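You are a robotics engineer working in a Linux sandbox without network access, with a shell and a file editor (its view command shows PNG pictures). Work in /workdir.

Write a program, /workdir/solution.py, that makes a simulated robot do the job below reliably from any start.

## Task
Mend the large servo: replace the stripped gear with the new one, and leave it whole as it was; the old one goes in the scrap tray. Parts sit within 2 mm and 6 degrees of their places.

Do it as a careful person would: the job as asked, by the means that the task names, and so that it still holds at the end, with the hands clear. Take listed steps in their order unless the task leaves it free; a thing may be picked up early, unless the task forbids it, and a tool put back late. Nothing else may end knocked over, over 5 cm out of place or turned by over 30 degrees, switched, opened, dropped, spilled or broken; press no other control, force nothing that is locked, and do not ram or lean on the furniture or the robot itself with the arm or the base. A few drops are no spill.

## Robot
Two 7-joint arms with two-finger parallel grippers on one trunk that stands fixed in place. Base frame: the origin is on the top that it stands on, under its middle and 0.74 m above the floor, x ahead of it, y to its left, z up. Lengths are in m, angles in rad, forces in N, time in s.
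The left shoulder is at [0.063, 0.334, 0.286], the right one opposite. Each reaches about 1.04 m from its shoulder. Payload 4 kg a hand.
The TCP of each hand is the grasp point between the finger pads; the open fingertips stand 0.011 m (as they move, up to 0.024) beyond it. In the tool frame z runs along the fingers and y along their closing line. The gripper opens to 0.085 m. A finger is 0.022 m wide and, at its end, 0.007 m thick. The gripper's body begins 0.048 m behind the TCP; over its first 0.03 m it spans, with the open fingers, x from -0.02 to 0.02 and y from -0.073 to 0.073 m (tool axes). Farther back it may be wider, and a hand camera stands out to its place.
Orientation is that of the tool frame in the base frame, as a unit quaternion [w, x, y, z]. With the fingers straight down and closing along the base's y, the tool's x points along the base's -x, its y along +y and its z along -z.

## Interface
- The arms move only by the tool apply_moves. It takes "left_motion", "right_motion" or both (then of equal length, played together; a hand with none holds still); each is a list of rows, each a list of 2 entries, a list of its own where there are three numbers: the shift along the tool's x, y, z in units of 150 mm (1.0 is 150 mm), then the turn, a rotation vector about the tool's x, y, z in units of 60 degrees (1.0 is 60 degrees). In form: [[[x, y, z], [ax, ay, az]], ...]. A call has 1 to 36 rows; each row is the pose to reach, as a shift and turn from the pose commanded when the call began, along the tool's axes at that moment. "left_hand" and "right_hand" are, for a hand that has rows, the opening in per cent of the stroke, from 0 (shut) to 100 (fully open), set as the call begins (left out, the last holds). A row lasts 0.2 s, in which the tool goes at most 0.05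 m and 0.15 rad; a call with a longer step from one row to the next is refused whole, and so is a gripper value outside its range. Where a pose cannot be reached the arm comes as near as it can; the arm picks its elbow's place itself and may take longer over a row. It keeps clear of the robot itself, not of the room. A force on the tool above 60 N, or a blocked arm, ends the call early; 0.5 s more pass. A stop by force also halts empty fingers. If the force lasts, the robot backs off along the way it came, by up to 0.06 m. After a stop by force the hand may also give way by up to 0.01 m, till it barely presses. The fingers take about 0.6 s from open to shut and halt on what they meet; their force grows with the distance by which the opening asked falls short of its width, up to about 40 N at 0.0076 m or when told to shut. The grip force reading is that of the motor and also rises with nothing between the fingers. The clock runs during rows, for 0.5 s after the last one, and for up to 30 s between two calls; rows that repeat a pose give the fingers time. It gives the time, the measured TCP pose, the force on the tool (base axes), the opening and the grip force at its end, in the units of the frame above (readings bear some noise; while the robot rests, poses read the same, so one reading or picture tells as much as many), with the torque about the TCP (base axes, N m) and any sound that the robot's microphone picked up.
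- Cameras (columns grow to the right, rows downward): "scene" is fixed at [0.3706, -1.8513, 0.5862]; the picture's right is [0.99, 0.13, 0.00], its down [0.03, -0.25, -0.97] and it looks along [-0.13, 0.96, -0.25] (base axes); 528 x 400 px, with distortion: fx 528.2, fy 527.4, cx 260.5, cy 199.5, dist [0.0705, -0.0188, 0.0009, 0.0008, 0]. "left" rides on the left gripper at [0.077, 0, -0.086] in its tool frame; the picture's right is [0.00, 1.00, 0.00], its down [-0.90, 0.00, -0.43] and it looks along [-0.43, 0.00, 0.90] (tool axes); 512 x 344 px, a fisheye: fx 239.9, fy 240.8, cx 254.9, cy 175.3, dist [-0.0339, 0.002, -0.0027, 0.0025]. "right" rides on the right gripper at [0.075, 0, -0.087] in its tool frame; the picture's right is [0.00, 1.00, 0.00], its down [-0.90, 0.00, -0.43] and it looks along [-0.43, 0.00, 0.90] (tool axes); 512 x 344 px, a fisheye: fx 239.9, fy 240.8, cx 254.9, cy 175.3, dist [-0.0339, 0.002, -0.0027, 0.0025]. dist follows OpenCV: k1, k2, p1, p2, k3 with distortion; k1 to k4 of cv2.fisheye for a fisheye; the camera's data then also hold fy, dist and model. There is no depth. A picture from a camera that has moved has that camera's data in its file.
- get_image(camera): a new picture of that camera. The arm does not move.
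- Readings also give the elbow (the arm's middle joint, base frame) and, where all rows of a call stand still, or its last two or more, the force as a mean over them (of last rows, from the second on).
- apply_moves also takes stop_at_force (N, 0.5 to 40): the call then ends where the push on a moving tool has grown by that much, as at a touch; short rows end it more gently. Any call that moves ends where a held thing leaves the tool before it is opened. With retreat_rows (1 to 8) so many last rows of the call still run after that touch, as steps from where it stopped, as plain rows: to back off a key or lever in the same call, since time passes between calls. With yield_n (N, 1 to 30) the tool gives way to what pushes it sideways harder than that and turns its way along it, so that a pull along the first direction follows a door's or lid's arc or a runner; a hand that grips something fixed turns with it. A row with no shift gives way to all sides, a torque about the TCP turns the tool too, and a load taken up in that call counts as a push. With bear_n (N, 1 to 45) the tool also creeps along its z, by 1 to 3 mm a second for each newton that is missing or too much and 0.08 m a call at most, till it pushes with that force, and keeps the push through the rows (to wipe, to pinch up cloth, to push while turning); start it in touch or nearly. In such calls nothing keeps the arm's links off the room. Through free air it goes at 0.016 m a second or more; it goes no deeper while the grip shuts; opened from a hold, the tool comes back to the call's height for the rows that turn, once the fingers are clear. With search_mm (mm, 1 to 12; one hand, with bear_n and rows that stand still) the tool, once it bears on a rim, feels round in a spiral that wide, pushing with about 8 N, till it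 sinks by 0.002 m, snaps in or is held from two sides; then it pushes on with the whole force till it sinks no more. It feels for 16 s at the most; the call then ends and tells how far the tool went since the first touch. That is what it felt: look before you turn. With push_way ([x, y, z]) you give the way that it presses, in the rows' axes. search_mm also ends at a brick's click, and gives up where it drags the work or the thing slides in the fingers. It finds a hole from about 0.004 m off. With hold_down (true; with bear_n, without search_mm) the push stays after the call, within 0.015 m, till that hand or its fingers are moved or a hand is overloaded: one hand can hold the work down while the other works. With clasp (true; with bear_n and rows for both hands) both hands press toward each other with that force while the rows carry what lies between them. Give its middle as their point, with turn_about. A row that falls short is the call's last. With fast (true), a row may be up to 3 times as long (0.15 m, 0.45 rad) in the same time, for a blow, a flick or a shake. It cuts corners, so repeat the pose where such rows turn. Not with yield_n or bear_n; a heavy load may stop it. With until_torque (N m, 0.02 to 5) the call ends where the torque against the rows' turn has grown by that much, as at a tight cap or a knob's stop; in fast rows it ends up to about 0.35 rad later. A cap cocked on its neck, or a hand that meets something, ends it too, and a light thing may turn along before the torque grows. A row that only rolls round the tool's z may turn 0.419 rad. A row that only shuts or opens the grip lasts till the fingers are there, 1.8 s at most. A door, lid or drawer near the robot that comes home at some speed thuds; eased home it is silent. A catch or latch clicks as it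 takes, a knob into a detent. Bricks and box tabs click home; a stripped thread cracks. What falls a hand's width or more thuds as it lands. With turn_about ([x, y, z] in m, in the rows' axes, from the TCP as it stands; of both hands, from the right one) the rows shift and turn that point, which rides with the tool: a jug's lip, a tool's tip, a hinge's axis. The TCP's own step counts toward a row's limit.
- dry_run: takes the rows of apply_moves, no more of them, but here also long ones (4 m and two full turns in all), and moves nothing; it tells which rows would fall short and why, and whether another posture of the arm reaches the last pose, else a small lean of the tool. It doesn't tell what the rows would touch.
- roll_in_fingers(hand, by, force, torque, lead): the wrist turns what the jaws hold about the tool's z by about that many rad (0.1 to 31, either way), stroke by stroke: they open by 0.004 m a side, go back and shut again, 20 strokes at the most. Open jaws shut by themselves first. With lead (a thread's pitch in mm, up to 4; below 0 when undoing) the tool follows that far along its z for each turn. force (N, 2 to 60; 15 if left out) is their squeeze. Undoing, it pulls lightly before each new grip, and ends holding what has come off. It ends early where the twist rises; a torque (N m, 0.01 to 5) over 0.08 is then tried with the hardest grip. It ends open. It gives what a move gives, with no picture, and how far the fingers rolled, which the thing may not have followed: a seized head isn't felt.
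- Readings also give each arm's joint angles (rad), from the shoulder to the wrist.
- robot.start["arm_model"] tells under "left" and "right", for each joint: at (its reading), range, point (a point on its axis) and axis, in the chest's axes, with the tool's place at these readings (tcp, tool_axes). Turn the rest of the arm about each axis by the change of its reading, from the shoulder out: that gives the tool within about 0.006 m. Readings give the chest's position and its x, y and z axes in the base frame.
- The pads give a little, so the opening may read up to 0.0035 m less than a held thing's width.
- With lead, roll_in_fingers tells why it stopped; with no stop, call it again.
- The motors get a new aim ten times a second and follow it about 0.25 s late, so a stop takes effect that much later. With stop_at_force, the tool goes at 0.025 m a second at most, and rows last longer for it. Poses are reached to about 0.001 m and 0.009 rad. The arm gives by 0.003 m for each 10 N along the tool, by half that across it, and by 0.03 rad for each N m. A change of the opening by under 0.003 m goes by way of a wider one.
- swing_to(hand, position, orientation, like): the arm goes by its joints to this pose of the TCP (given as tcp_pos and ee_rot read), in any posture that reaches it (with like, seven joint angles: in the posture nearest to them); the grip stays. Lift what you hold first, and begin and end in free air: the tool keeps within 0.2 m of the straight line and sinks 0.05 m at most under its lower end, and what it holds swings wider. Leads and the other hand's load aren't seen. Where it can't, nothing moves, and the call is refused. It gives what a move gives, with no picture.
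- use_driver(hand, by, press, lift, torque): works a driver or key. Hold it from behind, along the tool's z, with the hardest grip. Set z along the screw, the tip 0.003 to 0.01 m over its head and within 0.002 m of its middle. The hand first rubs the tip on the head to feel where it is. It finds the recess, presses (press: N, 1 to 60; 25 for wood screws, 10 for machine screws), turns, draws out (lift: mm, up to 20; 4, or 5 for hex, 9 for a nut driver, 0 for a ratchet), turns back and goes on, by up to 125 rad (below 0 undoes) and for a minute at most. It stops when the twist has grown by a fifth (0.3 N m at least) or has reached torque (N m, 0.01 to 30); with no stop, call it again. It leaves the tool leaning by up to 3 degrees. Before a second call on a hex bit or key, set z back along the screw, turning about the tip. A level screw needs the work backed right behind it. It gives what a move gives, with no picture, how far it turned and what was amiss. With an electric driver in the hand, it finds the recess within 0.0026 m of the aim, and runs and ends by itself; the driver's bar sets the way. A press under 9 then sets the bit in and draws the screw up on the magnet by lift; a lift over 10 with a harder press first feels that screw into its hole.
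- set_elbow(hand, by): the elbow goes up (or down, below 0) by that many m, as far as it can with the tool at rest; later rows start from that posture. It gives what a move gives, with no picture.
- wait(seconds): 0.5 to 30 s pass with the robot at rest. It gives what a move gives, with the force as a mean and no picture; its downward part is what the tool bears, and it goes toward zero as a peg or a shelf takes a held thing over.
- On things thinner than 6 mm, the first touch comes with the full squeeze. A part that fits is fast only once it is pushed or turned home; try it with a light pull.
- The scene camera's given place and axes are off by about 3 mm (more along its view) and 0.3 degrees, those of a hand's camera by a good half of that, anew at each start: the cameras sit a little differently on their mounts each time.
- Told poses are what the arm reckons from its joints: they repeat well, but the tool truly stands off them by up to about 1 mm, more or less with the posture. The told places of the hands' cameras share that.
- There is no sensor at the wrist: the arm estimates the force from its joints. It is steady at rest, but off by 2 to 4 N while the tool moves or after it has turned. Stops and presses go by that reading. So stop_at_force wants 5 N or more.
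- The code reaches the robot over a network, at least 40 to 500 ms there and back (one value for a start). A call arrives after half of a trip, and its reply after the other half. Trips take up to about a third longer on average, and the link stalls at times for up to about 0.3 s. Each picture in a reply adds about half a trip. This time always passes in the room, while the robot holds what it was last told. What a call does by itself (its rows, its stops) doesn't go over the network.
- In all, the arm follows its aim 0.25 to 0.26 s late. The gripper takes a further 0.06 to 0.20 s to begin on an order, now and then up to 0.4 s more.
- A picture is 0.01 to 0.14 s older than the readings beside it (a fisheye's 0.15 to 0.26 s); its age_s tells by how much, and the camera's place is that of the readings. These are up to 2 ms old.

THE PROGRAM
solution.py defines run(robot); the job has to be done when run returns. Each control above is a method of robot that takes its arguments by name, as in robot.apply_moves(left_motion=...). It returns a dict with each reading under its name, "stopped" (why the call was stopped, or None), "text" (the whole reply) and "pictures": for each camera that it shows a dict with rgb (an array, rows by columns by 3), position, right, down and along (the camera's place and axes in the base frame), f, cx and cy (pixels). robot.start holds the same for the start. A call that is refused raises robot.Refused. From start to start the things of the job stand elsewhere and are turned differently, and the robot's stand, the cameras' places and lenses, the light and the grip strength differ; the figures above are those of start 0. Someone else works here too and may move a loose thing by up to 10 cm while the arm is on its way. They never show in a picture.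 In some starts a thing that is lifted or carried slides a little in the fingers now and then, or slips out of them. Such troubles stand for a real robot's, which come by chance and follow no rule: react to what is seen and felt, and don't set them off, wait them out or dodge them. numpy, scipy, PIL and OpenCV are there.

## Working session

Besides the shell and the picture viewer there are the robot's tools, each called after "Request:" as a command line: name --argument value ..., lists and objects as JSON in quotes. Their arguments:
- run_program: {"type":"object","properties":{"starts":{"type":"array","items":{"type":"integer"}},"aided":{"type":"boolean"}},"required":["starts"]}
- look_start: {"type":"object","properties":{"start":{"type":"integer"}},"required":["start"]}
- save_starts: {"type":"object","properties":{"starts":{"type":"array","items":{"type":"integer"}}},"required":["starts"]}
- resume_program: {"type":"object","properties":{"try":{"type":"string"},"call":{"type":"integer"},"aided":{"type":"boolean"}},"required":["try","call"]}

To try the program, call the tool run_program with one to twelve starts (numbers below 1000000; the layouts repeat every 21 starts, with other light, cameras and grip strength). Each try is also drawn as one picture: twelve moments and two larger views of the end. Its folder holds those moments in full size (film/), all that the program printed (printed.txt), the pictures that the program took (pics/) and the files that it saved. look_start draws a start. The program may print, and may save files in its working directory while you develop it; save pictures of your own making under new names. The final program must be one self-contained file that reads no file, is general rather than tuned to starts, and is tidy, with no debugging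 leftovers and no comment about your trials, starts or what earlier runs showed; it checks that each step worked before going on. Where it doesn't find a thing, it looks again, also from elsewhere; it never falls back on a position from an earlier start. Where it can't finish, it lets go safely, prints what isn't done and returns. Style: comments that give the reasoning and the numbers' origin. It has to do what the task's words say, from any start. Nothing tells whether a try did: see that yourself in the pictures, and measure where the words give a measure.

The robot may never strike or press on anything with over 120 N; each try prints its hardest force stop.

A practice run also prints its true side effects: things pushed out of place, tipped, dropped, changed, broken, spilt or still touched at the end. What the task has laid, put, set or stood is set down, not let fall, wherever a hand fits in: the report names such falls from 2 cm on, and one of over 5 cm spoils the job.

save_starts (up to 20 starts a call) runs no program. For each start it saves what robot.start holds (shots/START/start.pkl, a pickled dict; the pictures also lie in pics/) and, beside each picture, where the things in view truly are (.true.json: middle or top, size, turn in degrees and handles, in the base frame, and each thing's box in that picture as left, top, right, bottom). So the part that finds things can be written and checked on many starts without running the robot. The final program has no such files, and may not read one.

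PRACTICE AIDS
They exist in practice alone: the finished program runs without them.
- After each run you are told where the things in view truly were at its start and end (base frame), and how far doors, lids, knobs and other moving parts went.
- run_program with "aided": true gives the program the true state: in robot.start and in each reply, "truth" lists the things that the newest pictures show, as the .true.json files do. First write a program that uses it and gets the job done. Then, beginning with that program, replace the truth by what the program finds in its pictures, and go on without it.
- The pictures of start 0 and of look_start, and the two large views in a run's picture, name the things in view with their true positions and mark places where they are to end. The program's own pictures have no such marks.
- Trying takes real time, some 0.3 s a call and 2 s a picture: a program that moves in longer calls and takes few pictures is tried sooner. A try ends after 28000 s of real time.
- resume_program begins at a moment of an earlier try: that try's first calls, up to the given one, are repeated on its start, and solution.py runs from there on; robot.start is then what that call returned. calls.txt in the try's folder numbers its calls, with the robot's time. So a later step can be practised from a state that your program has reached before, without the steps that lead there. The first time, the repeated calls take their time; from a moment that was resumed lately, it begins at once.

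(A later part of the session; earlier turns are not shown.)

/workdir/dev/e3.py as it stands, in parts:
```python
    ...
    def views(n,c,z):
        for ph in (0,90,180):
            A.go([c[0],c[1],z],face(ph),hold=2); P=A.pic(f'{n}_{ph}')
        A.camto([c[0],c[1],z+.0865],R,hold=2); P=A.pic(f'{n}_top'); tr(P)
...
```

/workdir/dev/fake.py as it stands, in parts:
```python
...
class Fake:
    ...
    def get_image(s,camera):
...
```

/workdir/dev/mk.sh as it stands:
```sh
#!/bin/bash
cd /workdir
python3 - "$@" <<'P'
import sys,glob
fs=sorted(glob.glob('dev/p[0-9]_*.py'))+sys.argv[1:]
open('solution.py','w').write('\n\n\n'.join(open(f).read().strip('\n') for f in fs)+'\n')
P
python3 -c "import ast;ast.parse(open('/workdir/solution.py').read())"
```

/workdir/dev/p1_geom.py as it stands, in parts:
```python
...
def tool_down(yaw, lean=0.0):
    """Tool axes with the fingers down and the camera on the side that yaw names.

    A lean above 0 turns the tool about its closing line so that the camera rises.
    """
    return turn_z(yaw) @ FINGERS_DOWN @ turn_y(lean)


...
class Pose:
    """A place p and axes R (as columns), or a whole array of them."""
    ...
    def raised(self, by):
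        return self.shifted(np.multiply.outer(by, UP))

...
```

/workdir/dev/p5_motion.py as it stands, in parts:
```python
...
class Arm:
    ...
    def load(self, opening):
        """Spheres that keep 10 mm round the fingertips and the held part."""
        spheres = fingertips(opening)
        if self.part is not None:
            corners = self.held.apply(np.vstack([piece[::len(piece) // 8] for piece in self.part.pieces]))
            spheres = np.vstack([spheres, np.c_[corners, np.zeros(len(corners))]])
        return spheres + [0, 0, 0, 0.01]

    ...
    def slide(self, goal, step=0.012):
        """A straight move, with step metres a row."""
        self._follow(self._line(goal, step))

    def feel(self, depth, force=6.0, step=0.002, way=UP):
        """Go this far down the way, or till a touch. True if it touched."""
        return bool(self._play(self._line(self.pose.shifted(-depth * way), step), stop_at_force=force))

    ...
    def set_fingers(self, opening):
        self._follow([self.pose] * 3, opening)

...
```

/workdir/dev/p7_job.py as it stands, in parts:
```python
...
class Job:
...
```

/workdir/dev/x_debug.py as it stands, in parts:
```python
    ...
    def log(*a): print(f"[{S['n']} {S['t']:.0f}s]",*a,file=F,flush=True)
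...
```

```bash
cd /workdir; tail -42 runs/016_start131/log.txt | head -24 | cut -c1-220; for s in 133 134 135; do echo == $s; grep -A8 "insert drive wheel" runs/016_start$s/log.txt | cut -c1-260; done; echo; grep -A26 "STEP scrap" runs/016_start135/log.txt | cut -c1-220
```

```text
[66 152s]     r slide<back_off<let_go 5 [240.4 140.3  92.5] yaw 59.6 tilt 179.9 err [0.5 0.5 0.1] F [-1.1 -1.8  0.2] w 28.1 elb 27
[66 152s] STEP scrap stripped gear cpu 7
[67 159s]     r travel<go_home<travel 26 [ 362.3 -505.1  320.9] yaw -30.1 tilt 179.8 err [-0.6  0.   0.9] F [-0.1 -0.9 -0.5] w 28.1 elb 57
[68 167s]     l travel<pick<take 36 [126.1  33.7 135.9] yaw -105.2 tilt 179.9 err [-1.2  0.1  1.9] F [ 1.6  1.4 -1.6] w 29.5 elb 85
[69 168s]     l travel<pick<take 2 [127.   33.6 133.7] yaw -105.1 tilt 179.9 err [-0.3  0.  -0.3] F [ 2.2  1.6 -1.5] w 29.5 elb 85
[70 168s]   look 16 left
[71 169s]     l slide<pick<take 2 [127.   33.1 113.3] yaw -105.1 tilt 179.9 err [-0.3 -0.5 -0.7] F [ 2.7  2.3 -1.2] w 29.5 elb 93
[72 171s]     l feel<pick<take 6 [127.4  33.2  83.8] yaw -105.1 tilt 179.9 err [ 0.1 -0.4 -0.2] F [-1.2 -1.9  0.4] w 29.5 elb 93
[73 173s]     l set_fingers<pick<take 3 [127.4  33.1  83.6] yaw -105.6 tilt 179.9 err [ 0.1 -0.5 -0.4] F [-0.5 -2.3  0. ] w 10.4 elb 93
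[74 175s]     l slide<back_off<pick 11 [127.1  33.1 133.7] yaw -105.6 tilt 179.9 err [-0.2 -0.5 -0.3] F [-0.2 -0.4 -3.7] w 10.1 elb 89
[75 179s]     l travel<lay_down<scrap 15 [  98.8 -204.6   85.6] yaw -45.5 tilt 179.8 err [-0.4 -0.6 -0. ] F [-0.9  0.1 -3. ] w 10.1 elb 59
[76 179s]   look 17 left holding [  98.6 -204.3   54. ] yaw -30.2 tilt 0.2 TRUE [0.099, -0.205, 0.062] z [0.054, 0.07] yaw -47.0 tilt 0
[76 179s]   confirm scrap tray True [ 101.1 -205.     0. ] yaw 126.5 tilt 0.0 match 0.95 sight 0.82 TRUE [0.099, -0.204, 0.012] z [0.0, 0.024] yaw -54.0 tilt 0
[77 182s]     l feel<lay_down<scrap 8 [  99.1 -204.1   47.2] yaw -45.5 tilt 179.8 err [-0.1 -0.1 -0.4] F [-0.4 -0.2  1.6] w 10.1 elb 59
[78 184s]     l feel<lay_down<scrap 10 [  99.5 -204.9   35.5] yaw -45.5 tilt 179.8 err [ 0.3 -0.9 -0. ] F [ 1.7 -0.5  1.4] w 10.1 elb 58 stopped in row 9 (left hand): the force on the tool changed by as much
[79 186s]     l set_fingers<let_go<lay_down 3 [  99.5 -205.    35.4] yaw -45.5 tilt 179.7 err [ 0.3 -1.  -0.1] F [ 1.8 -0.9  0.5] w 30.2 elb 58
[80 187s]     l slide<back_off<let_go 5 [  98.7 -204.3   85.7] yaw -45.5 tilt 179.7 err [-0.5 -0.3  0.1] F [-0.1  0.6 -0.6] w 30.2 elb 58
[80 187s] STEP mount new gear cpu 8
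[80 187s] TROUBLE the left arm finds no way out | []
[80 187s] TROUBLE the left arm finds no way out | []
[80 187s] TROUBLE the left arm finds no way out | []
[80 187s] TROUBLE the left arm finds no way out | []
[80 187s] TROUBLE the left arm finds no way out | []
[80 187s] TROUBLE the left arm finds no way out | []
== 133
[140 337s]   insert drive wheel [175.6  14.8 106.8] yaw -16.0 tilt 179.8
[141 340s]     r feel<insert<mount 8 [175.5  14.8 118.6] yaw -15.9 tilt 179.8 err [-0.1  0.  -0.2] F [-0.2  1.3 -0.1] w 27.5 elb 35
[142 342s]     r slide<insert<mount 1 [175.4  14.7 118.6] yaw -15.7 tilt 179.8 err [-0.4 -0.1 -0.2] F [ 0.1  0.7 -0.1] w 27.5 elb 35
[143 344s]     r feel<insert<mount 9 [175.7  15.1 106.8] yaw -15.7 tilt 179.8 err [-0.1  0.3 -0. ] F [-3.8 -2.2  2.6] w 27.5 elb 35 heard: snap stopped in row 9 (right hand): the force on the tool changed by as muc
[144 346s]     r set_fingers<let_go<mount 3 [175.7  15.2 106.8] yaw -15.7 tilt 179.8 err [-0.1  0.4 -0. ] F [-3.8 -2.2  2.4] w 47.2 elb 35
[145 348s]     r slide<back_off<let_go 5 [175.8  14.9 156.9] yaw -15.7 tilt 179.7 err [0.2 0.1 0.1] F [-1.5 -0.7 -0.1] w 47.2 elb 31
[145 348s] STEP clear_away cpu 11
[146 351s]     r travel<go_home<clear_away 13 [ 360.  -329.8  320.2] yaw -0.1 tilt 179.8 err [0.  0.2 0.2] F [-1.9  0.  -0.2] w 47.2 elb 20
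[146 351s] END cpu 11
== 134
[130 256s]   insert drive wheel [127.   13.9 107.2] yaw 149.8 tilt 179.7
[131 258s]     r feel<insert<mount 8 [126.6  13.6 119.1] yaw 150.0 tilt 179.4 err [-0.4 -0.3 -0.1] F [ 0.9 -0.4  0.4] w 27.2 elb 25
[132 259s]     r slide<insert<mount 1 [126.6  13.5 119.1] yaw 149.9 tilt 179.5 err [-0.8 -0.7 -0.1] F [ 0.8 -0.3  0.6] w 27.2 elb 25
[133 262s]     r feel<insert<mount 9 [127.7  13.2 106.5] yaw 149.9 tilt 179.5 err [ 0.3 -1.  -0. ] F [ 0.7 -0.7  0.6] w 27.2 elb 26 heard: snap, pop stopped in row 9 (right hand): the force on the tool changed by as muc
[134 263s]     r set_fingers<let_go<mount 3 [127.3  14.  106.4] yaw 149.9 tilt 179.5 err [-0.1 -0.2 -0.1] F [-0.7 -0.4 -1.2] w 47.2 elb 26
[135 265s]     r slide<back_off<let_go 5 [126.3  13.9 157.6] yaw 149.9 tilt 179.5 err [-0.7 -0.   0.4] F [-0.5  0.9 -0.3] w 47.2 elb 25
[135 265s] STEP clear_away cpu 9
[136 272s]     r travel<go_home<clear_away 32 [ 361.8 -505.9  320.4] yaw -30.0 tilt 179.7 err [-1.1 -0.8  0.4] F [-2.6  3.9  0.8] w 47.2 elb 25
[137 273s]     r travel<go_home<clear_away 2 [ 363.4 -505.   319.6] yaw -30.1 tilt 179.6 err [ 0.5  0.1 -0.4] F [-3.4  4.5  0.4] w 47.2 elb 27
== 135
[127 258s]   insert drive wheel [178.   14.2 107. ] yaw 149.3 tilt 179.9
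[128 260s]     r feel<insert<mount 8 [177.7  14.2 119.1] yaw 149.1 tilt 179.8 err [-0.3  0.   0.1] F [0.9 1.3 1.5] w 27.6 elb 6
[129 262s]     r slide<insert<mount 1 [177.7  14.3 119.2] yaw 149.1 tilt 179.8 err [-0.7  0.2  0.2] F [1.  1.1 1.6] w 27.6 elb 6
[130 264s]     r feel<insert<mount 9 [177.7  13.7 110. ] yaw 149.1 tilt 179.8 err [-0.7 -0.4 -0. ] F [ 1.1 -0.8  1. ] w 27.6 elb 6 heard: snap stopped in row 8 (right hand): the force on the tool changed by as muc
[131 281s]     r search<insert<mount 5 [175.7  13.5 109.2] yaw 149.6 tilt 178.9 err [-2.7 -0.6 -0.8] F [-2.2  0.8  6.8] w 27.6 elb 1 the right tool went since the first touch: [-0.0022, -0.0004, -0.0007]
[132 283s]     r set_fingers<let_go<mount 3 [175.6  13.4 109.2] yaw 149.6 tilt 178.9 err [-2.8 -0.7 -0.8] F [-0.5 -0.1 -0.1] w 47.6 elb 1
[133 284s]     r slide<back_off<let_go 4 [175.4  11.8 153.4] yaw 149.6 tilt 178.9 err [-2.6 -2.4 -3.6] F [-0.6 -0.3 -3. ] w 47.6 elb 1
[133 284s] STEP clear_away cpu 8
[134 290s]     r travel<go_home<clear_away 23 [ 356.8 -332.5  315.7] yaw 0.2 tilt 179.1 err [-3.2 -2.5 -4.3] F [ 0.   0.1 -0.7] w 47.6 elb 17

[65 139s] STEP scrap stripped gear cpu 6
[66 141s]     r travel<pick<take 6 [178.2  33.  134.2] yaw 74.5 tilt 179.9 err [-0.  -0.2  0.2] F [ 3.  -3.2 -1.4] w 28.4 elb 60
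[67 141s]   look 15 right
[68 143s]     r slide<pick<take 2 [178.1  33.3 114.3] yaw 74.5 tilt 179.9 err [-0.1  0.1  0.3] F [ 3.  -3.1 -0.8] w 28.4 elb 61
[69 145s]     r feel<pick<take 6 [178.4  33.4  84.4] yaw 74.5 tilt 179.9 err [0.2 0.2 0.4] F [-0.4  1.1  1.3] w 28.4 elb 61
[70 147s]     r set_fingers<pick<take 3 [177.9  33.4  84.2] yaw 74.5 tilt 179.8 err [-0.3  0.2  0.2] F [-2.8  1.3  1. ] w 10.4 elb 61
[71 150s]     r slide<back_off<pick 11 [178.3  33.2 134.9] yaw 74.5 tilt 179.9 err [0.1 0.  0.9] F [-1.   0.4 -0.5] w 10.4 elb 57
[72 152s]     r travel<lay_down<scrap 10 [ 155.6 -101.5   86.9] yaw 74.5 tilt 179.8 err [-0.2 -0.1  0.7] F [-1.3  1.   0.6] w 10.4 elb 40
[73 152s]   look 16 right holding [ 155.6 -101.6   54.7] yaw -90.5 tilt 0.0 TRUE [0.155, -0.102, 0.062] z [0.054, 0.07] yaw -90.0 tilt 0
[73 152s]   confirm scrap tray True [ 150.4 -124.1    0. ] yaw 103.1 tilt 0.0 match 0.93 sight 0.65 TRUE [0.15, -0.123, 0.012] z [0.0, 0.024] yaw -76.0 tilt 0
[74 155s]     r feel<lay_down<scrap 8 [ 156.1 -101.5   48.3] yaw 74.6 tilt 180.0 err [ 0.3 -0.1  0.1] F [ 0.8 -0.5 -1.3] w 10.4 elb 33
[75 158s]     r feel<lay_down<scrap 10 [ 155.6 -101.    36.1] yaw 74.6 tilt 179.8 err [-0.2  0.4 -0. ] F [0.  0.4 0. ] w 10.4 elb 24 stopped in row 8 (right hand): the force on the tool changed by as muc
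[76 159s]     r set_fingers<let_go<lay_down 3 [ 155.6 -100.9   36.1] yaw 74.6 tilt 180.0 err [-0.2  0.5 -0. ] F [-0.2  0.5 -0.2] w 30.4 elb 24
[77 161s]     r slide<back_off<let_go 5 [ 155.9 -101.2   86.5] yaw 74.6 tilt 180.0 err [0.1 0.2 0.3] F [1.  1.7 0. ] w 30.8 elb 43
[77 161s] STEP mount new gear cpu 6
[78 165s]     r travel<pick<mount 11 [225.2 106.9  82.1] yaw 74.8 tilt 179.8 err [0.2 0.3 0.1] F [-1.5  0.5  0.9] w 30.4 elb 71
[79 165s]   look 17 right
[79 165s]   confirm new gear True [224.8 106.1   0. ] yaw -0.0 tilt 0.0 match 0.95 sight 1.00 TRUE [0.224, 0.107, 0.008] z [0.0, 0.016] yaw -107.0 tilt 0
[80 166s]     r slide<pick<mount 2 [225.3 106.   62.1] yaw 74.8 tilt 179.8 err [ 0.5 -0.1  0.1] F [-1.7 -0.2  1.3] w 30.4 elb 69
[81 168s]     r feel<pick<mount 6 [224.7 105.8  31.7] yaw 74.8 tilt 179.8 err [-0.1 -0.3 -0.3] F [ 1.  -1.3  0.2] w 30.4 elb 66
[82 170s]     r set_fingers<pick<mount 3 [225.1 105.9  32.6] yaw 74.8 tilt 180.0 err [ 0.3 -0.2  0.6] F [ 1.4 -0.8  1. ] w 9.9 elb 67
[83 173s]     r slide<back_off<pick 11 [225.4 106.5  82.7] yaw 74.8 tilt 180.0 err [ 0.4 -0.1  0.7] F [ 1.   2.4 -2.1] w 9.9 elb 71
[84 175s]     r travel<mount<persist 8 [178.9  33.  134.2] yaw 74.3 tilt 179.8 err [ 0.7 -0.  -0.4] F [ 0.5  0.5 -0.7] w 9.9 elb 58
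[85 175s]   look 18 right holding [179.   33.2 101.6] yaw -0.5 tilt 0.2 TRUE [0.179, 0.034, 0.11] z [0.102, 0.118] yaw -107.0 tilt 1
[85 175s]   insert new gear [178.2  33.   84.6] yaw 74.3 tilt 180.0
[86 178s]     r feel<insert<mount 7 [178.1  32.7 104.9] yaw 74.3 tilt 179.8 err [-0.1 -0.3  0.3] F [1.4 0.9 0.7] w 9.9 elb 64
[87 179s]     r slide<insert<mount 1 [178.2  32.9 105.3] yaw 74.3 tilt 179.8 err [-0.1 -0.5  0.7] F [1.3 1.  0.5] w 9.9 elb 64
```

View /workdir/runs/016_start131/film.png

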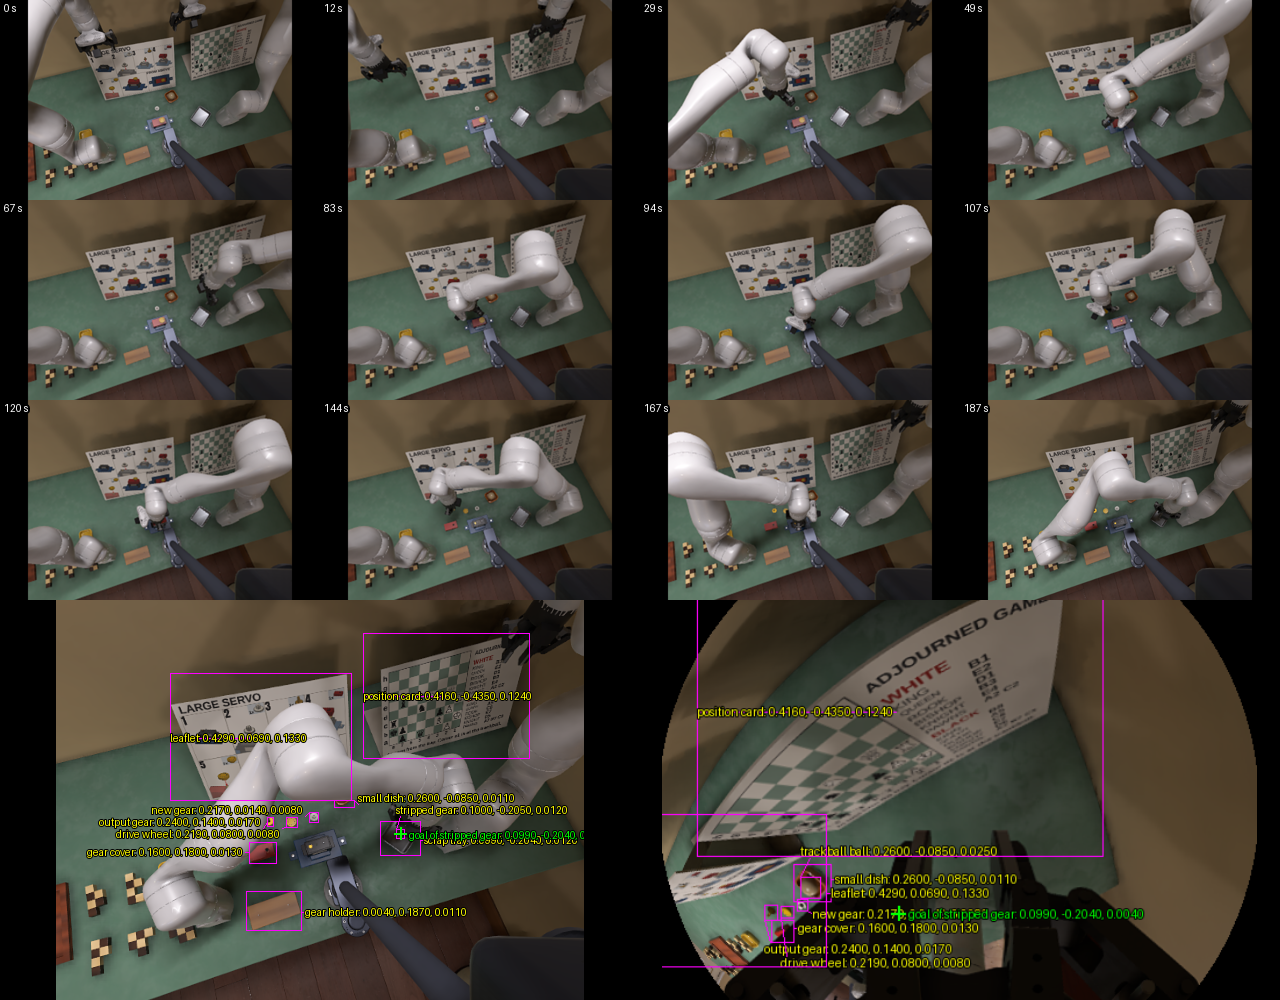

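```bash
cd /workdir && for f in runs/01[0-6]*/log.txt; do echo "== $f"; grep -E "heard|insert (gear c|drive)" $f | sed -E 's/ +/ /g; s/yaw.*heard/heard/; s/stopped.*//; s/yaw.*//; s/<(mount|pick|persist|insert|back_off)//g; s/^\[[0-9]+ [0-9]+s\] //' | tr '\n' ';' | cut -c1-520; echo; done; grep -B8 "insert drive wheel" runs/016_start135/log.txt | cut -c1-200
```

```text
== runs/010_start106/log.txt

== runs/010_start108/log.txt

== runs/010_start109/log.txt

== runs/010_start110/log.txt

== runs/011_start106/log.txt
r slide<take 14 [177.6 16. 118.1] heard: pop;r slide<take 14 [178. 31.8 91. ] heard: pop;insert gear cover [178.1 31.1 79.9] ;r search 5 [177.2 28.7 79.2] heard: snap ;insert drive wheel [178.2 15. 107.1] ;r feel<down 8 [177.6 14.9 106.9] heard: snap ;

== runs/011_start107/log.txt
l slide<take 14 [173.6 534.9 117.7] heard: pop;l slide<take 14 [173.6 521. 92.3] heard: pop;insert gear cover [173. 520.5 81.4] ;l search 5 [172.5 520.9 81.4] heard: snap ;insert drive wheel [173. 535.2 107.1] ;l feel<down 8 [172.4 535. 107.2] heard: snap ;

== runs/011_start109/log.txt
r slide<take 14 [176. 14. 117.9] heard: pop;r slide<take 14 [175.5 29.9 91. ] heard: pop;insert gear cover [176. 30.3 79.5] ;r feel<down 4 [176.8 29.6 79.7] heard: snap ;insert drive wheel [175.9 14.7 107.4] ;r search 5 [177. 13.2 107.7] heard: snap ;

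== runs/011_start111/log.txt

== runs/012_start111/log.txt

== runs/013_start111/log.txt

== runs/014_start126/log.txt
l slide<take 14 [ 123.1 -213.9 118. ] heard: pop;l slide<take 14 [ 122.9 -215.1 92.9] heard: pop;

== runs/014_start129/log.txt
r slide<take 14 [175.5 15.4 118.2] heard: pop;r slide<take 14 [176. 31.8 90.9] heard: pop;insert gear cover [176.1 20. 80. ] ;r search 5 [176.1 18.4 80.1] heard: snap ;insert drive wheel [176.4 15.1 106.7] ;r feel<down 8 [177.1 15.4 106.9] heard: snap ;

== runs/014_start137/log.txt
r slide<take 14 [177.6 14.2 117.8] heard: pop;r slide<take 14 [178. 18.1 90.7] heard: pop;

== runs/014_start138/log.txt
r slide<take 14 [127.1 63.6 118.7] heard: pop;r slide<take 14 [126.7 67.4 91.1] heard: pop;insert gear cover [127.3 67. 79.9] ;r search 5 [127.5 65.2 79.7] heard: snap ;insert drive wheel [127.2 63.6 107. ] ;r feel<down 8 [128.3 63.4 107.1] heard: snap ;

== runs/015_start126/log.txt
l slide 14 [ 123.5 -213.3 118.1] heard: pop;l slide 14 [ 122.9 -214.9 92.9] heard: pop;insert gear cover [ 123.6 -215.1 82.8] ;l search 5 [ 122.8 -213.8 82.7] heard: snap ;

== runs/015_start132/log.txt
l slide 14 [ 122.6 -214.1 118.1] heard: pop;l slide 14 [ 122.5 -215.3 93.1] heard: pop;insert gear cover [ 122.9 -214.9 82.7] ;l search 5 [ 122.8 -213.4 82.8] heard: snap ;insert drive wheel [ 123.4 -213.5 107.4] ;l feel 9 [ 124.1 -213.9 107.6] heard: snap ;

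== runs/015_start137/log.txt
r slide 14 [177.4 14. 118.4] heard: pop;r slide 14 [177.3 30.5 91.3] heard: pop;insert gear cover [177.4 30.1 80.4] ;r feel 14 [177.3 29.6 80.3] heard: snap ;insert drive wheel [177.4 14. 108.2] ;r feel 9 [176.9 13.8 108.4] heard: snap ;

== runs/015_start141/log.txt
l slide 14 [ 122.4 -214.3 118. ] heard: pop;l slide 14 [ 122.2 -215.1 93.1] heard: pop;insert gear cover [ 122.8 -215.9 82.2] ;l search 5 [ 123.1 -216.1 82.5] heard: snap ;insert drive wheel [ 122.5 -214.3 106.5] ;l feel 9 [ 122.6 -214.8 106.9] heard: snap ;

== runs/016_start131/log.txt
r slide 14 [127.5 14.9 117.3] heard: pop;r slide 14 [127.4 42.9 90.9] heard: pop;

== runs/016_start133/log.txt
r slide 14 [176. 14.8 118.2] heard: pop;r slide 14 [176.1 30.4 90.6] heard: pop;insert gear cover [176.2 30.6 79.8] ;r search 5 [177.1 28.1 79.7] heard: snap ;insert drive wheel [175.6 14.8 106.8] ;r feel 9 [175.7 15.1 106.8] heard: snap ;

== runs/016_start134/log.txt
r slide 14 [126.7 14.1 118.1] heard: pop;r slide 14 [126.6 42.5 90.7] heard: pop;insert gear cover [127.1 42.2 79.9] ;r feel 4 [127.9 42. 79.8] heard: snap ;insert drive wheel [127. 13.9 107.2] ;r feel 9 [127.7 13.2 106.5] heard: snap, pop ;

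== runs/016_start135/log.txt
r slide 14 [178.3 14.1 118.4] heard: pop;r slide 14 [178.4 30.1 90.8] heard: pop;insert gear cover [178.2 30.3 79.7] ;r search 5 [177.2 29.3 79.7] heard: snap ;insert drive wheel [178. 14.2 107. ] ;r feel 9 [177.7 13.7 110. ] heard: snap ;

[121 246s]   look 23 right
[121 246s]   confirm drive wheel True [279.9  20.1   0. ] yaw -120.6 tilt 0.0 match 0.92 sight 1.00 TRUE [0.279, 0.022, 0.008] z [0.0, 0.015] yaw -121.0 tilt 0
[122 248s]     r slide<pick<mount 2 [279.6  19.8  59.2] yaw 74.6 tilt 179.9 err [-0.3 -0.3  0.2] F [2.5 1.5 0.4] w 48.4 elb 59
[123 250s]     r feel<pick<mount 6 [279.4  20.3  29.2] yaw 74.5 tilt 180.0 err [-0.5  0.2  0.2] F [-2.2 -2.3  1. ] w 48.4 elb 59
[124 252s]     r set_fingers<pick<mount 3 [279.3  20.3  29. ] yaw 74.2 tilt 179.9 err [-0.6  0.2  0. ] F [-2.3 -2.5  0.5] w 27.6 elb 59
[125 254s]     r slide<back_off<pick 11 [279.7  20.   79.1] yaw 74.2 tilt 179.9 err [-0.3 -0.2  0.1] F [ 0.  -0.9 -0.7] w 27.6 elb 61
[126 258s]     r travel<mount<persist 12 [178.3  13.6 157.2] yaw 149.3 tilt 179.8 err [ 0.3 -0.6  0.2] F [-1.8 -1.9 -1.4] w 27.6 elb 7
[127 258s]   look 24 right holding [178.2  13.6 128.2] yaw -45.5 tilt 0.2 TRUE [0.178, 0.015, 0.133] z [0.126, 0.141] yaw -43.0 tilt 0
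[127 258s]   insert drive wheel [178.   14.2 107. ] yaw 149.3 tilt 179.9
```

```bash
cd /workdir && cat dev/off.py; python3 - <<'E'
import pickle
for r in ('016_start134','016_start135','016_start133'):
    V=pickle.load(open(f'runs/{r}/views.pkl','rb'))
    for P in V[4:5]+V[-3:]:
        print(r,P['call'],[(t['name'],t['centre'],t['foot_top_z'],t['tilt']) for t in P['truth'] if t['name'] in('gear cover','output gear','drive wheel')])
print([t for t in V[-1]['truth'] if t['name']=='gear cover'])
E
grep -A9 "insert gear cover" runs/016_start134/log.txt | cut -c1-240
```

```text
import sys,glob,pickle,os
sys.path.insert(0,'/workdir/dev')
from cam import load,save,ticks
for f in sorted(glob.glob('/workdir/dev/p[0-9]_*.py')): exec(compile(open(f).read(),f,'exec'))
np.set_printoptions(precision=2,suppress=True,linewidth=200)
BARE=np.array([(x,y,0) for x in np.arange(.0,.33,.02) for y in np.arange(-.45,.65,.02)])
def mkview(P,mount=None):
    v=View(P,Pose(P['tcp'],P['R']),P['w'],P.get('mount',np.zeros(3)) if mount is None else mount,P.get('bare',BARE),TRUNK+[((.06,s*.33,0),(.06,s*.33,.286),.05) for s in (1,-1)]); v.T={t['name']:t for t in P.get('truth') or []}; return v
def tpose(t,th): return Pose([t['centre'][0],t['centre'][1],t['foot_top_z'][0]],turn_z(np.radians(t['yaw'])))
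def crop(v,c,things=(),half=50,sc=4,img=None):
    o=np.round(v.project(np.array(c))).astype(int)-half
    im=v.picture['rgb'] if img is None else np.repeat((img*255).astype(np.uint8)[...,None],3,2)
    im=(im*(.6+.4*v.seen[...,None])+(1-v.seen[...,None])*[0,0,50]).astype(np.uint8)
    im=cv2.warpAffine(im,np.array([[sc,0,-(o[0]-.5)*sc-.5],[0,sc,-(o[1]-.5)*sc-.5]]),(int(2*half*sc),int(2*half*sc)),flags=cv2.INTER_CUBIC)
    for th,pose in things:
        for p in v.outline(th,pose)[1]: cv2.circle(im,tuple(np.round((p-o+.5)*sc-.5).astype(int).tolist()),1,(255,0,255),-1)
    return im
016_start134 14 [('gear cover', [0.127, 0.03, 0.062], [0.049, 0.075], 0), ('drive wheel', [0.127, 0.014, 0.086], [0.078, 0.093], 0)]
016_start134 113 [('gear cover', [0.126, 0.031, 0.113], [0.099, 0.126], 0), ('drive wheel', [0.26, 0.041, 0.008], [0.0, 0.015], 0)]
016_start134 124 [('gear cover', [0.127, 0.03, 0.063], [0.049, 0.077], 1), ('drive wheel', [0.26, 0.041, 0.008], [0.0, 0.015], 0)]
016_start134 130 [('output gear', [0.127, 0.015, 0.069], [0.052, 0.086], 1), ('gear cover', [0.127, 0.03, 0.063], [0.049, 0.077], 1), ('drive wheel', [0.125, 0.015, 0.136], [0.128, 0.144], 1)]
016_start135 13 [('gear cover', [0.177, 0.03, 0.062], [0.049, 0.075], 0), ('drive wheel', [0.177, 0.014, 0.086], [0.078, 0.093], 0)]
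016_start135 112 [('gear cover', [0.178, 0.032, 0.112], [0.099, 0.125], 0), ('drive wheel', [0.279, 0.022, 0.008], [0.0, 0.015], 0)]
016_start135 121 [('gear cover', [0.177, 0.03, 0.062], [0.049, 0.075], 0), ('drive wheel', [0.279, 0.022, 0.008], [0.0, 0.015], 0)]
016_start135 127 [('output gear', [0.177, 0.014, 0.069], [0.052, 0.086], 0), ('gear cover', [0.177, 0.03, 0.062], [0.049, 0.075], 0), ('drive wheel', [0.178, 0.015, 0.133], [0.126, 0.141], 0)]
016_start133 11 [('gear cover', [0.177, 0.03, 0.062], [0.049, 0.075], 0), ('drive wheel', [0.177, 0.014, 0.086], [0.078, 0.093], 0)]
016_start133 131 [('gear cover', [0.177, 0.03, 0.062], [0.049, 0.075], 0), ('drive wheel', [0.098, 0.215, 0.008], [0.0, 0.015], 0)]
016_start133 134 [('gear cover', [0.177, 0.03, 0.062], [0.049, 0.075], 0), ('drive wheel', [0.098, 0.215, 0.008], [0.0, 0.015], 0)]
016_start133 140 [('output gear', [0.177, 0.014, 0.069], [0.052, 0.086], 0), ('gear cover', [0.177, 0.03, 0.062], [0.049, 0.075], 0), ('drive wheel', [0.177, 0.014, 0.135], [0.128, 0.143], 0)]
[{'name': 'gear cover', 'centre': [0.177, 0.03, 0.062], 'size': [0.068, 0.036, 0.026], 'yaw': -91.0, 'tilt': 0, 'foot_top_z': [0.049, 0.075]}]
[113 215s]   insert gear cover [127.1  42.2  79.9] yaw 89.6 tilt 179.8
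[114 217s]     r feel<insert<mount 6 [127.4  41.6 100.9] yaw 89.5 tilt 179.8 err [ 0.3 -0.6  0. ] F [-0.2 -0.8 -0.6] w 36.0 elb 16
[115 218s]     r slide<insert<mount 1 [126.5  42.6 100.9] yaw 89.5 tilt 179.8 err [-0.4 -0.1  0. ] F [-0.1 -0.9 -0.3] w 36.0 elb 16
[116 220s]     r feel<insert<mount 14 [127.1  42.6  88.2] yaw 89.5 tilt 179.8 err [ 0.2 -0.1 -0. ] F [ 1.6 -0.2  1.8] w 36.0 elb 16 stopped in row 10 (right hand): the force on the tool changed by as mu
[117 237s]     r search<insert<mount 5 [128.   42.1  80.6] yaw 87.9 tilt 177.6 err [ 1.1 -0.6 -7.6] F [2.2 0.6 3.3] w 36.0 elb 12 the right tool went since the first touch: [0.0009, -0.0007, -0.0072]
[118 239s]     r slide<insert<mount 4 [128.   42.   80.1] yaw 88.1 tilt 178.0 err [ 1.1 -0.7 -1.5] F [ 1.6 -2.5 18.9] w 36.0 elb 14
[119 240s]     r feel<insert<mount 4 [127.9  42.   79.8] yaw 88.3 tilt 178.4 err [ 1.  -0.7 -0. ] F [ 2.5 -0.7  0.3] w 36.0 elb 12 heard: snap stopped in row 3 (right hand): the force on the tool changed by as muc
[120 241s]     r set_fingers<let_go<mount 3 [126.6  41.   79.9] yaw 87.8 tilt 177.3 err [-0.3 -1.7  0.1] F [-1.   0.8  0.8] w 56.0 elb 12
[121 243s]     r slide<back_off<let_go 5 [127.4  42.4 130.8] yaw 87.8 tilt 177.3 err [0.3 0.2 0.9] F [0.1 0.6 0.1] w 56.0 elb 10
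[121 243s] STEP mount drive wheel cpu 9
```

```bash
cd /workdir && cat > dev/x_t.py <<'E'
def _test(robot):
    job=Job(robot); a=job.arms[1]
    def tr(tag):
        o=robot.get_image(camera='right')
        log(tag,[(t['name'],t['centre'],t['foot_top_z'],t['tilt'],t['yaw']) for t in o['truth'] if t['name'] in('gear cover','output gear','drive wheel')])
    tr('start')
    top=a.pose
    a.slide(top.raised(-0.051)); a.set_fingers(0)
    a.slide(a.pose.raised(0.003),0.0008); tr('lifted 3')
    a.feel(0.008,force=10); tr('pressed')
    a.slide(a.pose.raised(0.003),0.0008); tr('lifted 3')
    a.feel(0.008); a.set_fingers(0.045); a.slide(top); a.set_fingers(0)
    g=Pose([0.127,0.048,top.p[2]],tool_down(np.radians(180)))
    a.slide(g); a.feel(0.045,force=10,step=0.005); a.feel(0.02,force=10); tr('cover pressed')
    a.slide(g); tr('end')
E
dev/mk.sh dev/x_debug.py dev/x_t.py
```

```text
(no output)
```

Request:
resume_program --try "016_start134" --call 135 --aided true

```text
start 134: the program ran to its end; ended at 288 s after 19 calls; force stops 0; side effects: none; picture: runs/017_start134/film.png
truly, at the start (base frame, m): new gear middle [0.204, 0.071, 0.008], turned -47.0 degrees; gear cover middle [0.127, 0.03, 0.062], turned -90.0 degrees; drive wheel middle [0.127, 0.014, 0.086], turned -90.0 degrees; scrap top [0.11, -0.124, 0.004], turned -65.0 degrees; leaflet middle [0.446, 0.055, 0.133], turned -92.0 degrees; trackball ball middle [0.28, -0.053, 0.025], turned 150.0 degrees; position card middle [0.416, -0.435, 0.124], turned -90.0 degrees; small dish middle [0.28, -0.053, 0.011], turned -113.0 degrees; gear holder middle [0.13, 0.189, 0.011], turned -104.0 degrees; small dish middle [0.177, 0.42, 0.011], turned -90.0 degrees; scrap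 tray middle [0.11, -0.124, 0.012], turned -65.0 degrees
truly, at the end (base frame, m): new gear middle [0.127, 0.033, 0.06], turned -47.0 degrees; gear cover middle [0.127, 0.03, 0.062], turned -90.0 degrees; drive wheel middle [0.127, 0.014, 0.086], turned -42.0 degrees; stripped gear middle [0.109, -0.124, 0.012], turned -90.0 degrees; scrap top [0.11, -0.124, 0.004], turned -65.0 degrees; gear holder middle [0.13, 0.189, 0.011], turned -104.0 degrees; trackball ball middle [0.28, -0.053, 0.025], turned 150.0 degrees; scrap tray middle [0.11, -0.124, 0.012], turned -65.0 degrees; small dish middle [0.28, -0.053, 0.011], turned -113.0 degrees; puzzle piece middle [0.167, 0.615, 0.009], turned -88.0 degrees; leaflet middle [0.446, 0.055, 0.133], turned -92.0 degrees; puzzle piece middle [0.027, 0.615, 0.009], turned -93.0 degrees; puzzle piece middle [0.167, 0.518, 0.009], turned 179.0 degrees; puzzle piece middle [0.027, 0.518, 0.009], turned -1.0 degrees; small dish middle [0.177, 0.42, 0.011], turned -90.0 degrees; puzzle piece middle [0.027, 0.421, 0.009], turned -177.0 degrees
```

```bash
cd /workdir; cat runs/017*/log.txt | sed -E 's/ +/ /g; s/stopped in.*/STOP/' | cut -c1-300
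```

```text
[1 0s] start [('gear cover', [0.127, 0.03, 0.063], [0.05, 0.076], 0, -90.0), ('drive wheel', [0.127, 0.015, 0.086], [0.078, 0.093], 0, -42.0)]
[2 266s] r slide<_test<run 5 [125.9 13.1 106. ] yaw 149.9 tilt 179.5 err [-0.3 -0.7 -0.6] F [-0.6 1.4 0.6] w 47.2 elb 28
[3 268s] r set_fingers<_test<run 3 [126.3 13.5 106.3] yaw 149.9 tilt 179.3 err [ 0.1 -0.3 -0.3] F [ 1.9 2.2 -0.6] w 27.2 elb 28
[4 270s] r slide<_test<run 4 [126.6 13.7 108.9] yaw 149.9 tilt 179.4 err [ 0.4 -0.1 -0.7] F [ 0.8 0.5 -1.5] w 27.2 elb 28
[5 270s] lifted 3 [('gear cover', [0.127, 0.03, 0.063], [0.05, 0.076], 0, -90.0), ('drive wheel', [0.127, 0.014, 0.088], [0.081, 0.096], 0, -42.0)]
[6 272s] r feel<_test<run 5 [126.9 13.8 106.4] yaw 149.9 tilt 179.4 err [ 0.7 0. -0. ] F [0.3 0. 0.7] w 27.2 elb 29 STOP
[7 272s] pressed [('gear cover', [0.127, 0.03, 0.063], [0.05, 0.076], 0, -90.0), ('drive wheel', [0.127, 0.014, 0.086], [0.078, 0.093], 0, -42.0)]
[8 273s] r slide<_test<run 4 [126.5 13.9 109.2] yaw 149.9 tilt 179.5 err [ 0.3 0.1 -0.2] F [-0.4 1. -0.5] w 27.2 elb 29
[9 273s] lifted 3 [('gear cover', [0.127, 0.03, 0.063], [0.05, 0.076], 0, -90.0), ('drive wheel', [0.126, 0.014, 0.089], [0.081, 0.096], 0, -42.0)]
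[10 275s] r feel<_test<run 5 [126.7 13.6 106.4] yaw 149.9 tilt 179.4 err [ 0.5 -0.2 -0. ] F [ 0.4 -1.5 1.4] w 27.2 elb 29 STOP
[11 276s] r set_fingers<_test<run 3 [125.9 13.2 106.3] yaw 149.9 tilt 179.4 err [-0.3 -0.6 -0.1] F [ 0. -1.5 1.1] w 45.2 elb 29
[12 278s] r slide<_test<run 5 [126.6 13.1 157.2] yaw 149.9 tilt 179.5 err [ 0.4 -0.7 -0.4] F [-0.1 -1. 0.3] w 44.8 elb 28
[13 279s] r set_fingers<_test<run 3 [126.6 13.2 157.2] yaw 149.9 tilt 179.5 err [ 0.4 -0.6 -0.4] F [ 0.4 -1.2 0.1] w 0.0 elb 28
[14 281s] r slide<_test<run 6 [127.5 47.3 158. ] yaw 179.8 tilt 179.9 err [ 0.5 -0.7 0.4] F [ 1. -2.6 0.8] w 0.0 elb 47
[15 283s] r feel<_test<run 9 [126.7 46.9 112.3] yaw -179.9 tilt 179.9 err [-0.3 -1.1 -0.3] F [0.6 0.7 0.3] w 0.0 elb 48
[16 286s] r feel<_test<run 11 [127.2 47.7 96.5] yaw -179.9 tilt 179.9 err [ 0.2 -0.3 -0. ] F [-0.2 0. 0.8] w 0.0 elb 48 heard: snap STOP
[17 286s] cover pressed [('gear cover', [0.127, 0.03, 0.062], [0.049, 0.075], 0, -90.0), ('drive wheel', [0.127, 0.014, 0.086], [0.078, 0.093], 0, -42.0)]
[18 288s] r slide<_test<run 6 [126.8 47.1 157.4] yaw -179.9 tilt 179.8 err [-0.2 -0.9 -0.2] F [-0.3 0.1 -0.4] w 0.0 elb 47
[19 288s] end [('gear cover', [0.127, 0.03, 0.062], [0.049, 0.075], 0, -90.0), ('drive wheel', [0.127, 0.014, 0.086], [0.078, 0.093], 0, -42.0)]
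[19 288s] END cpu 1
```

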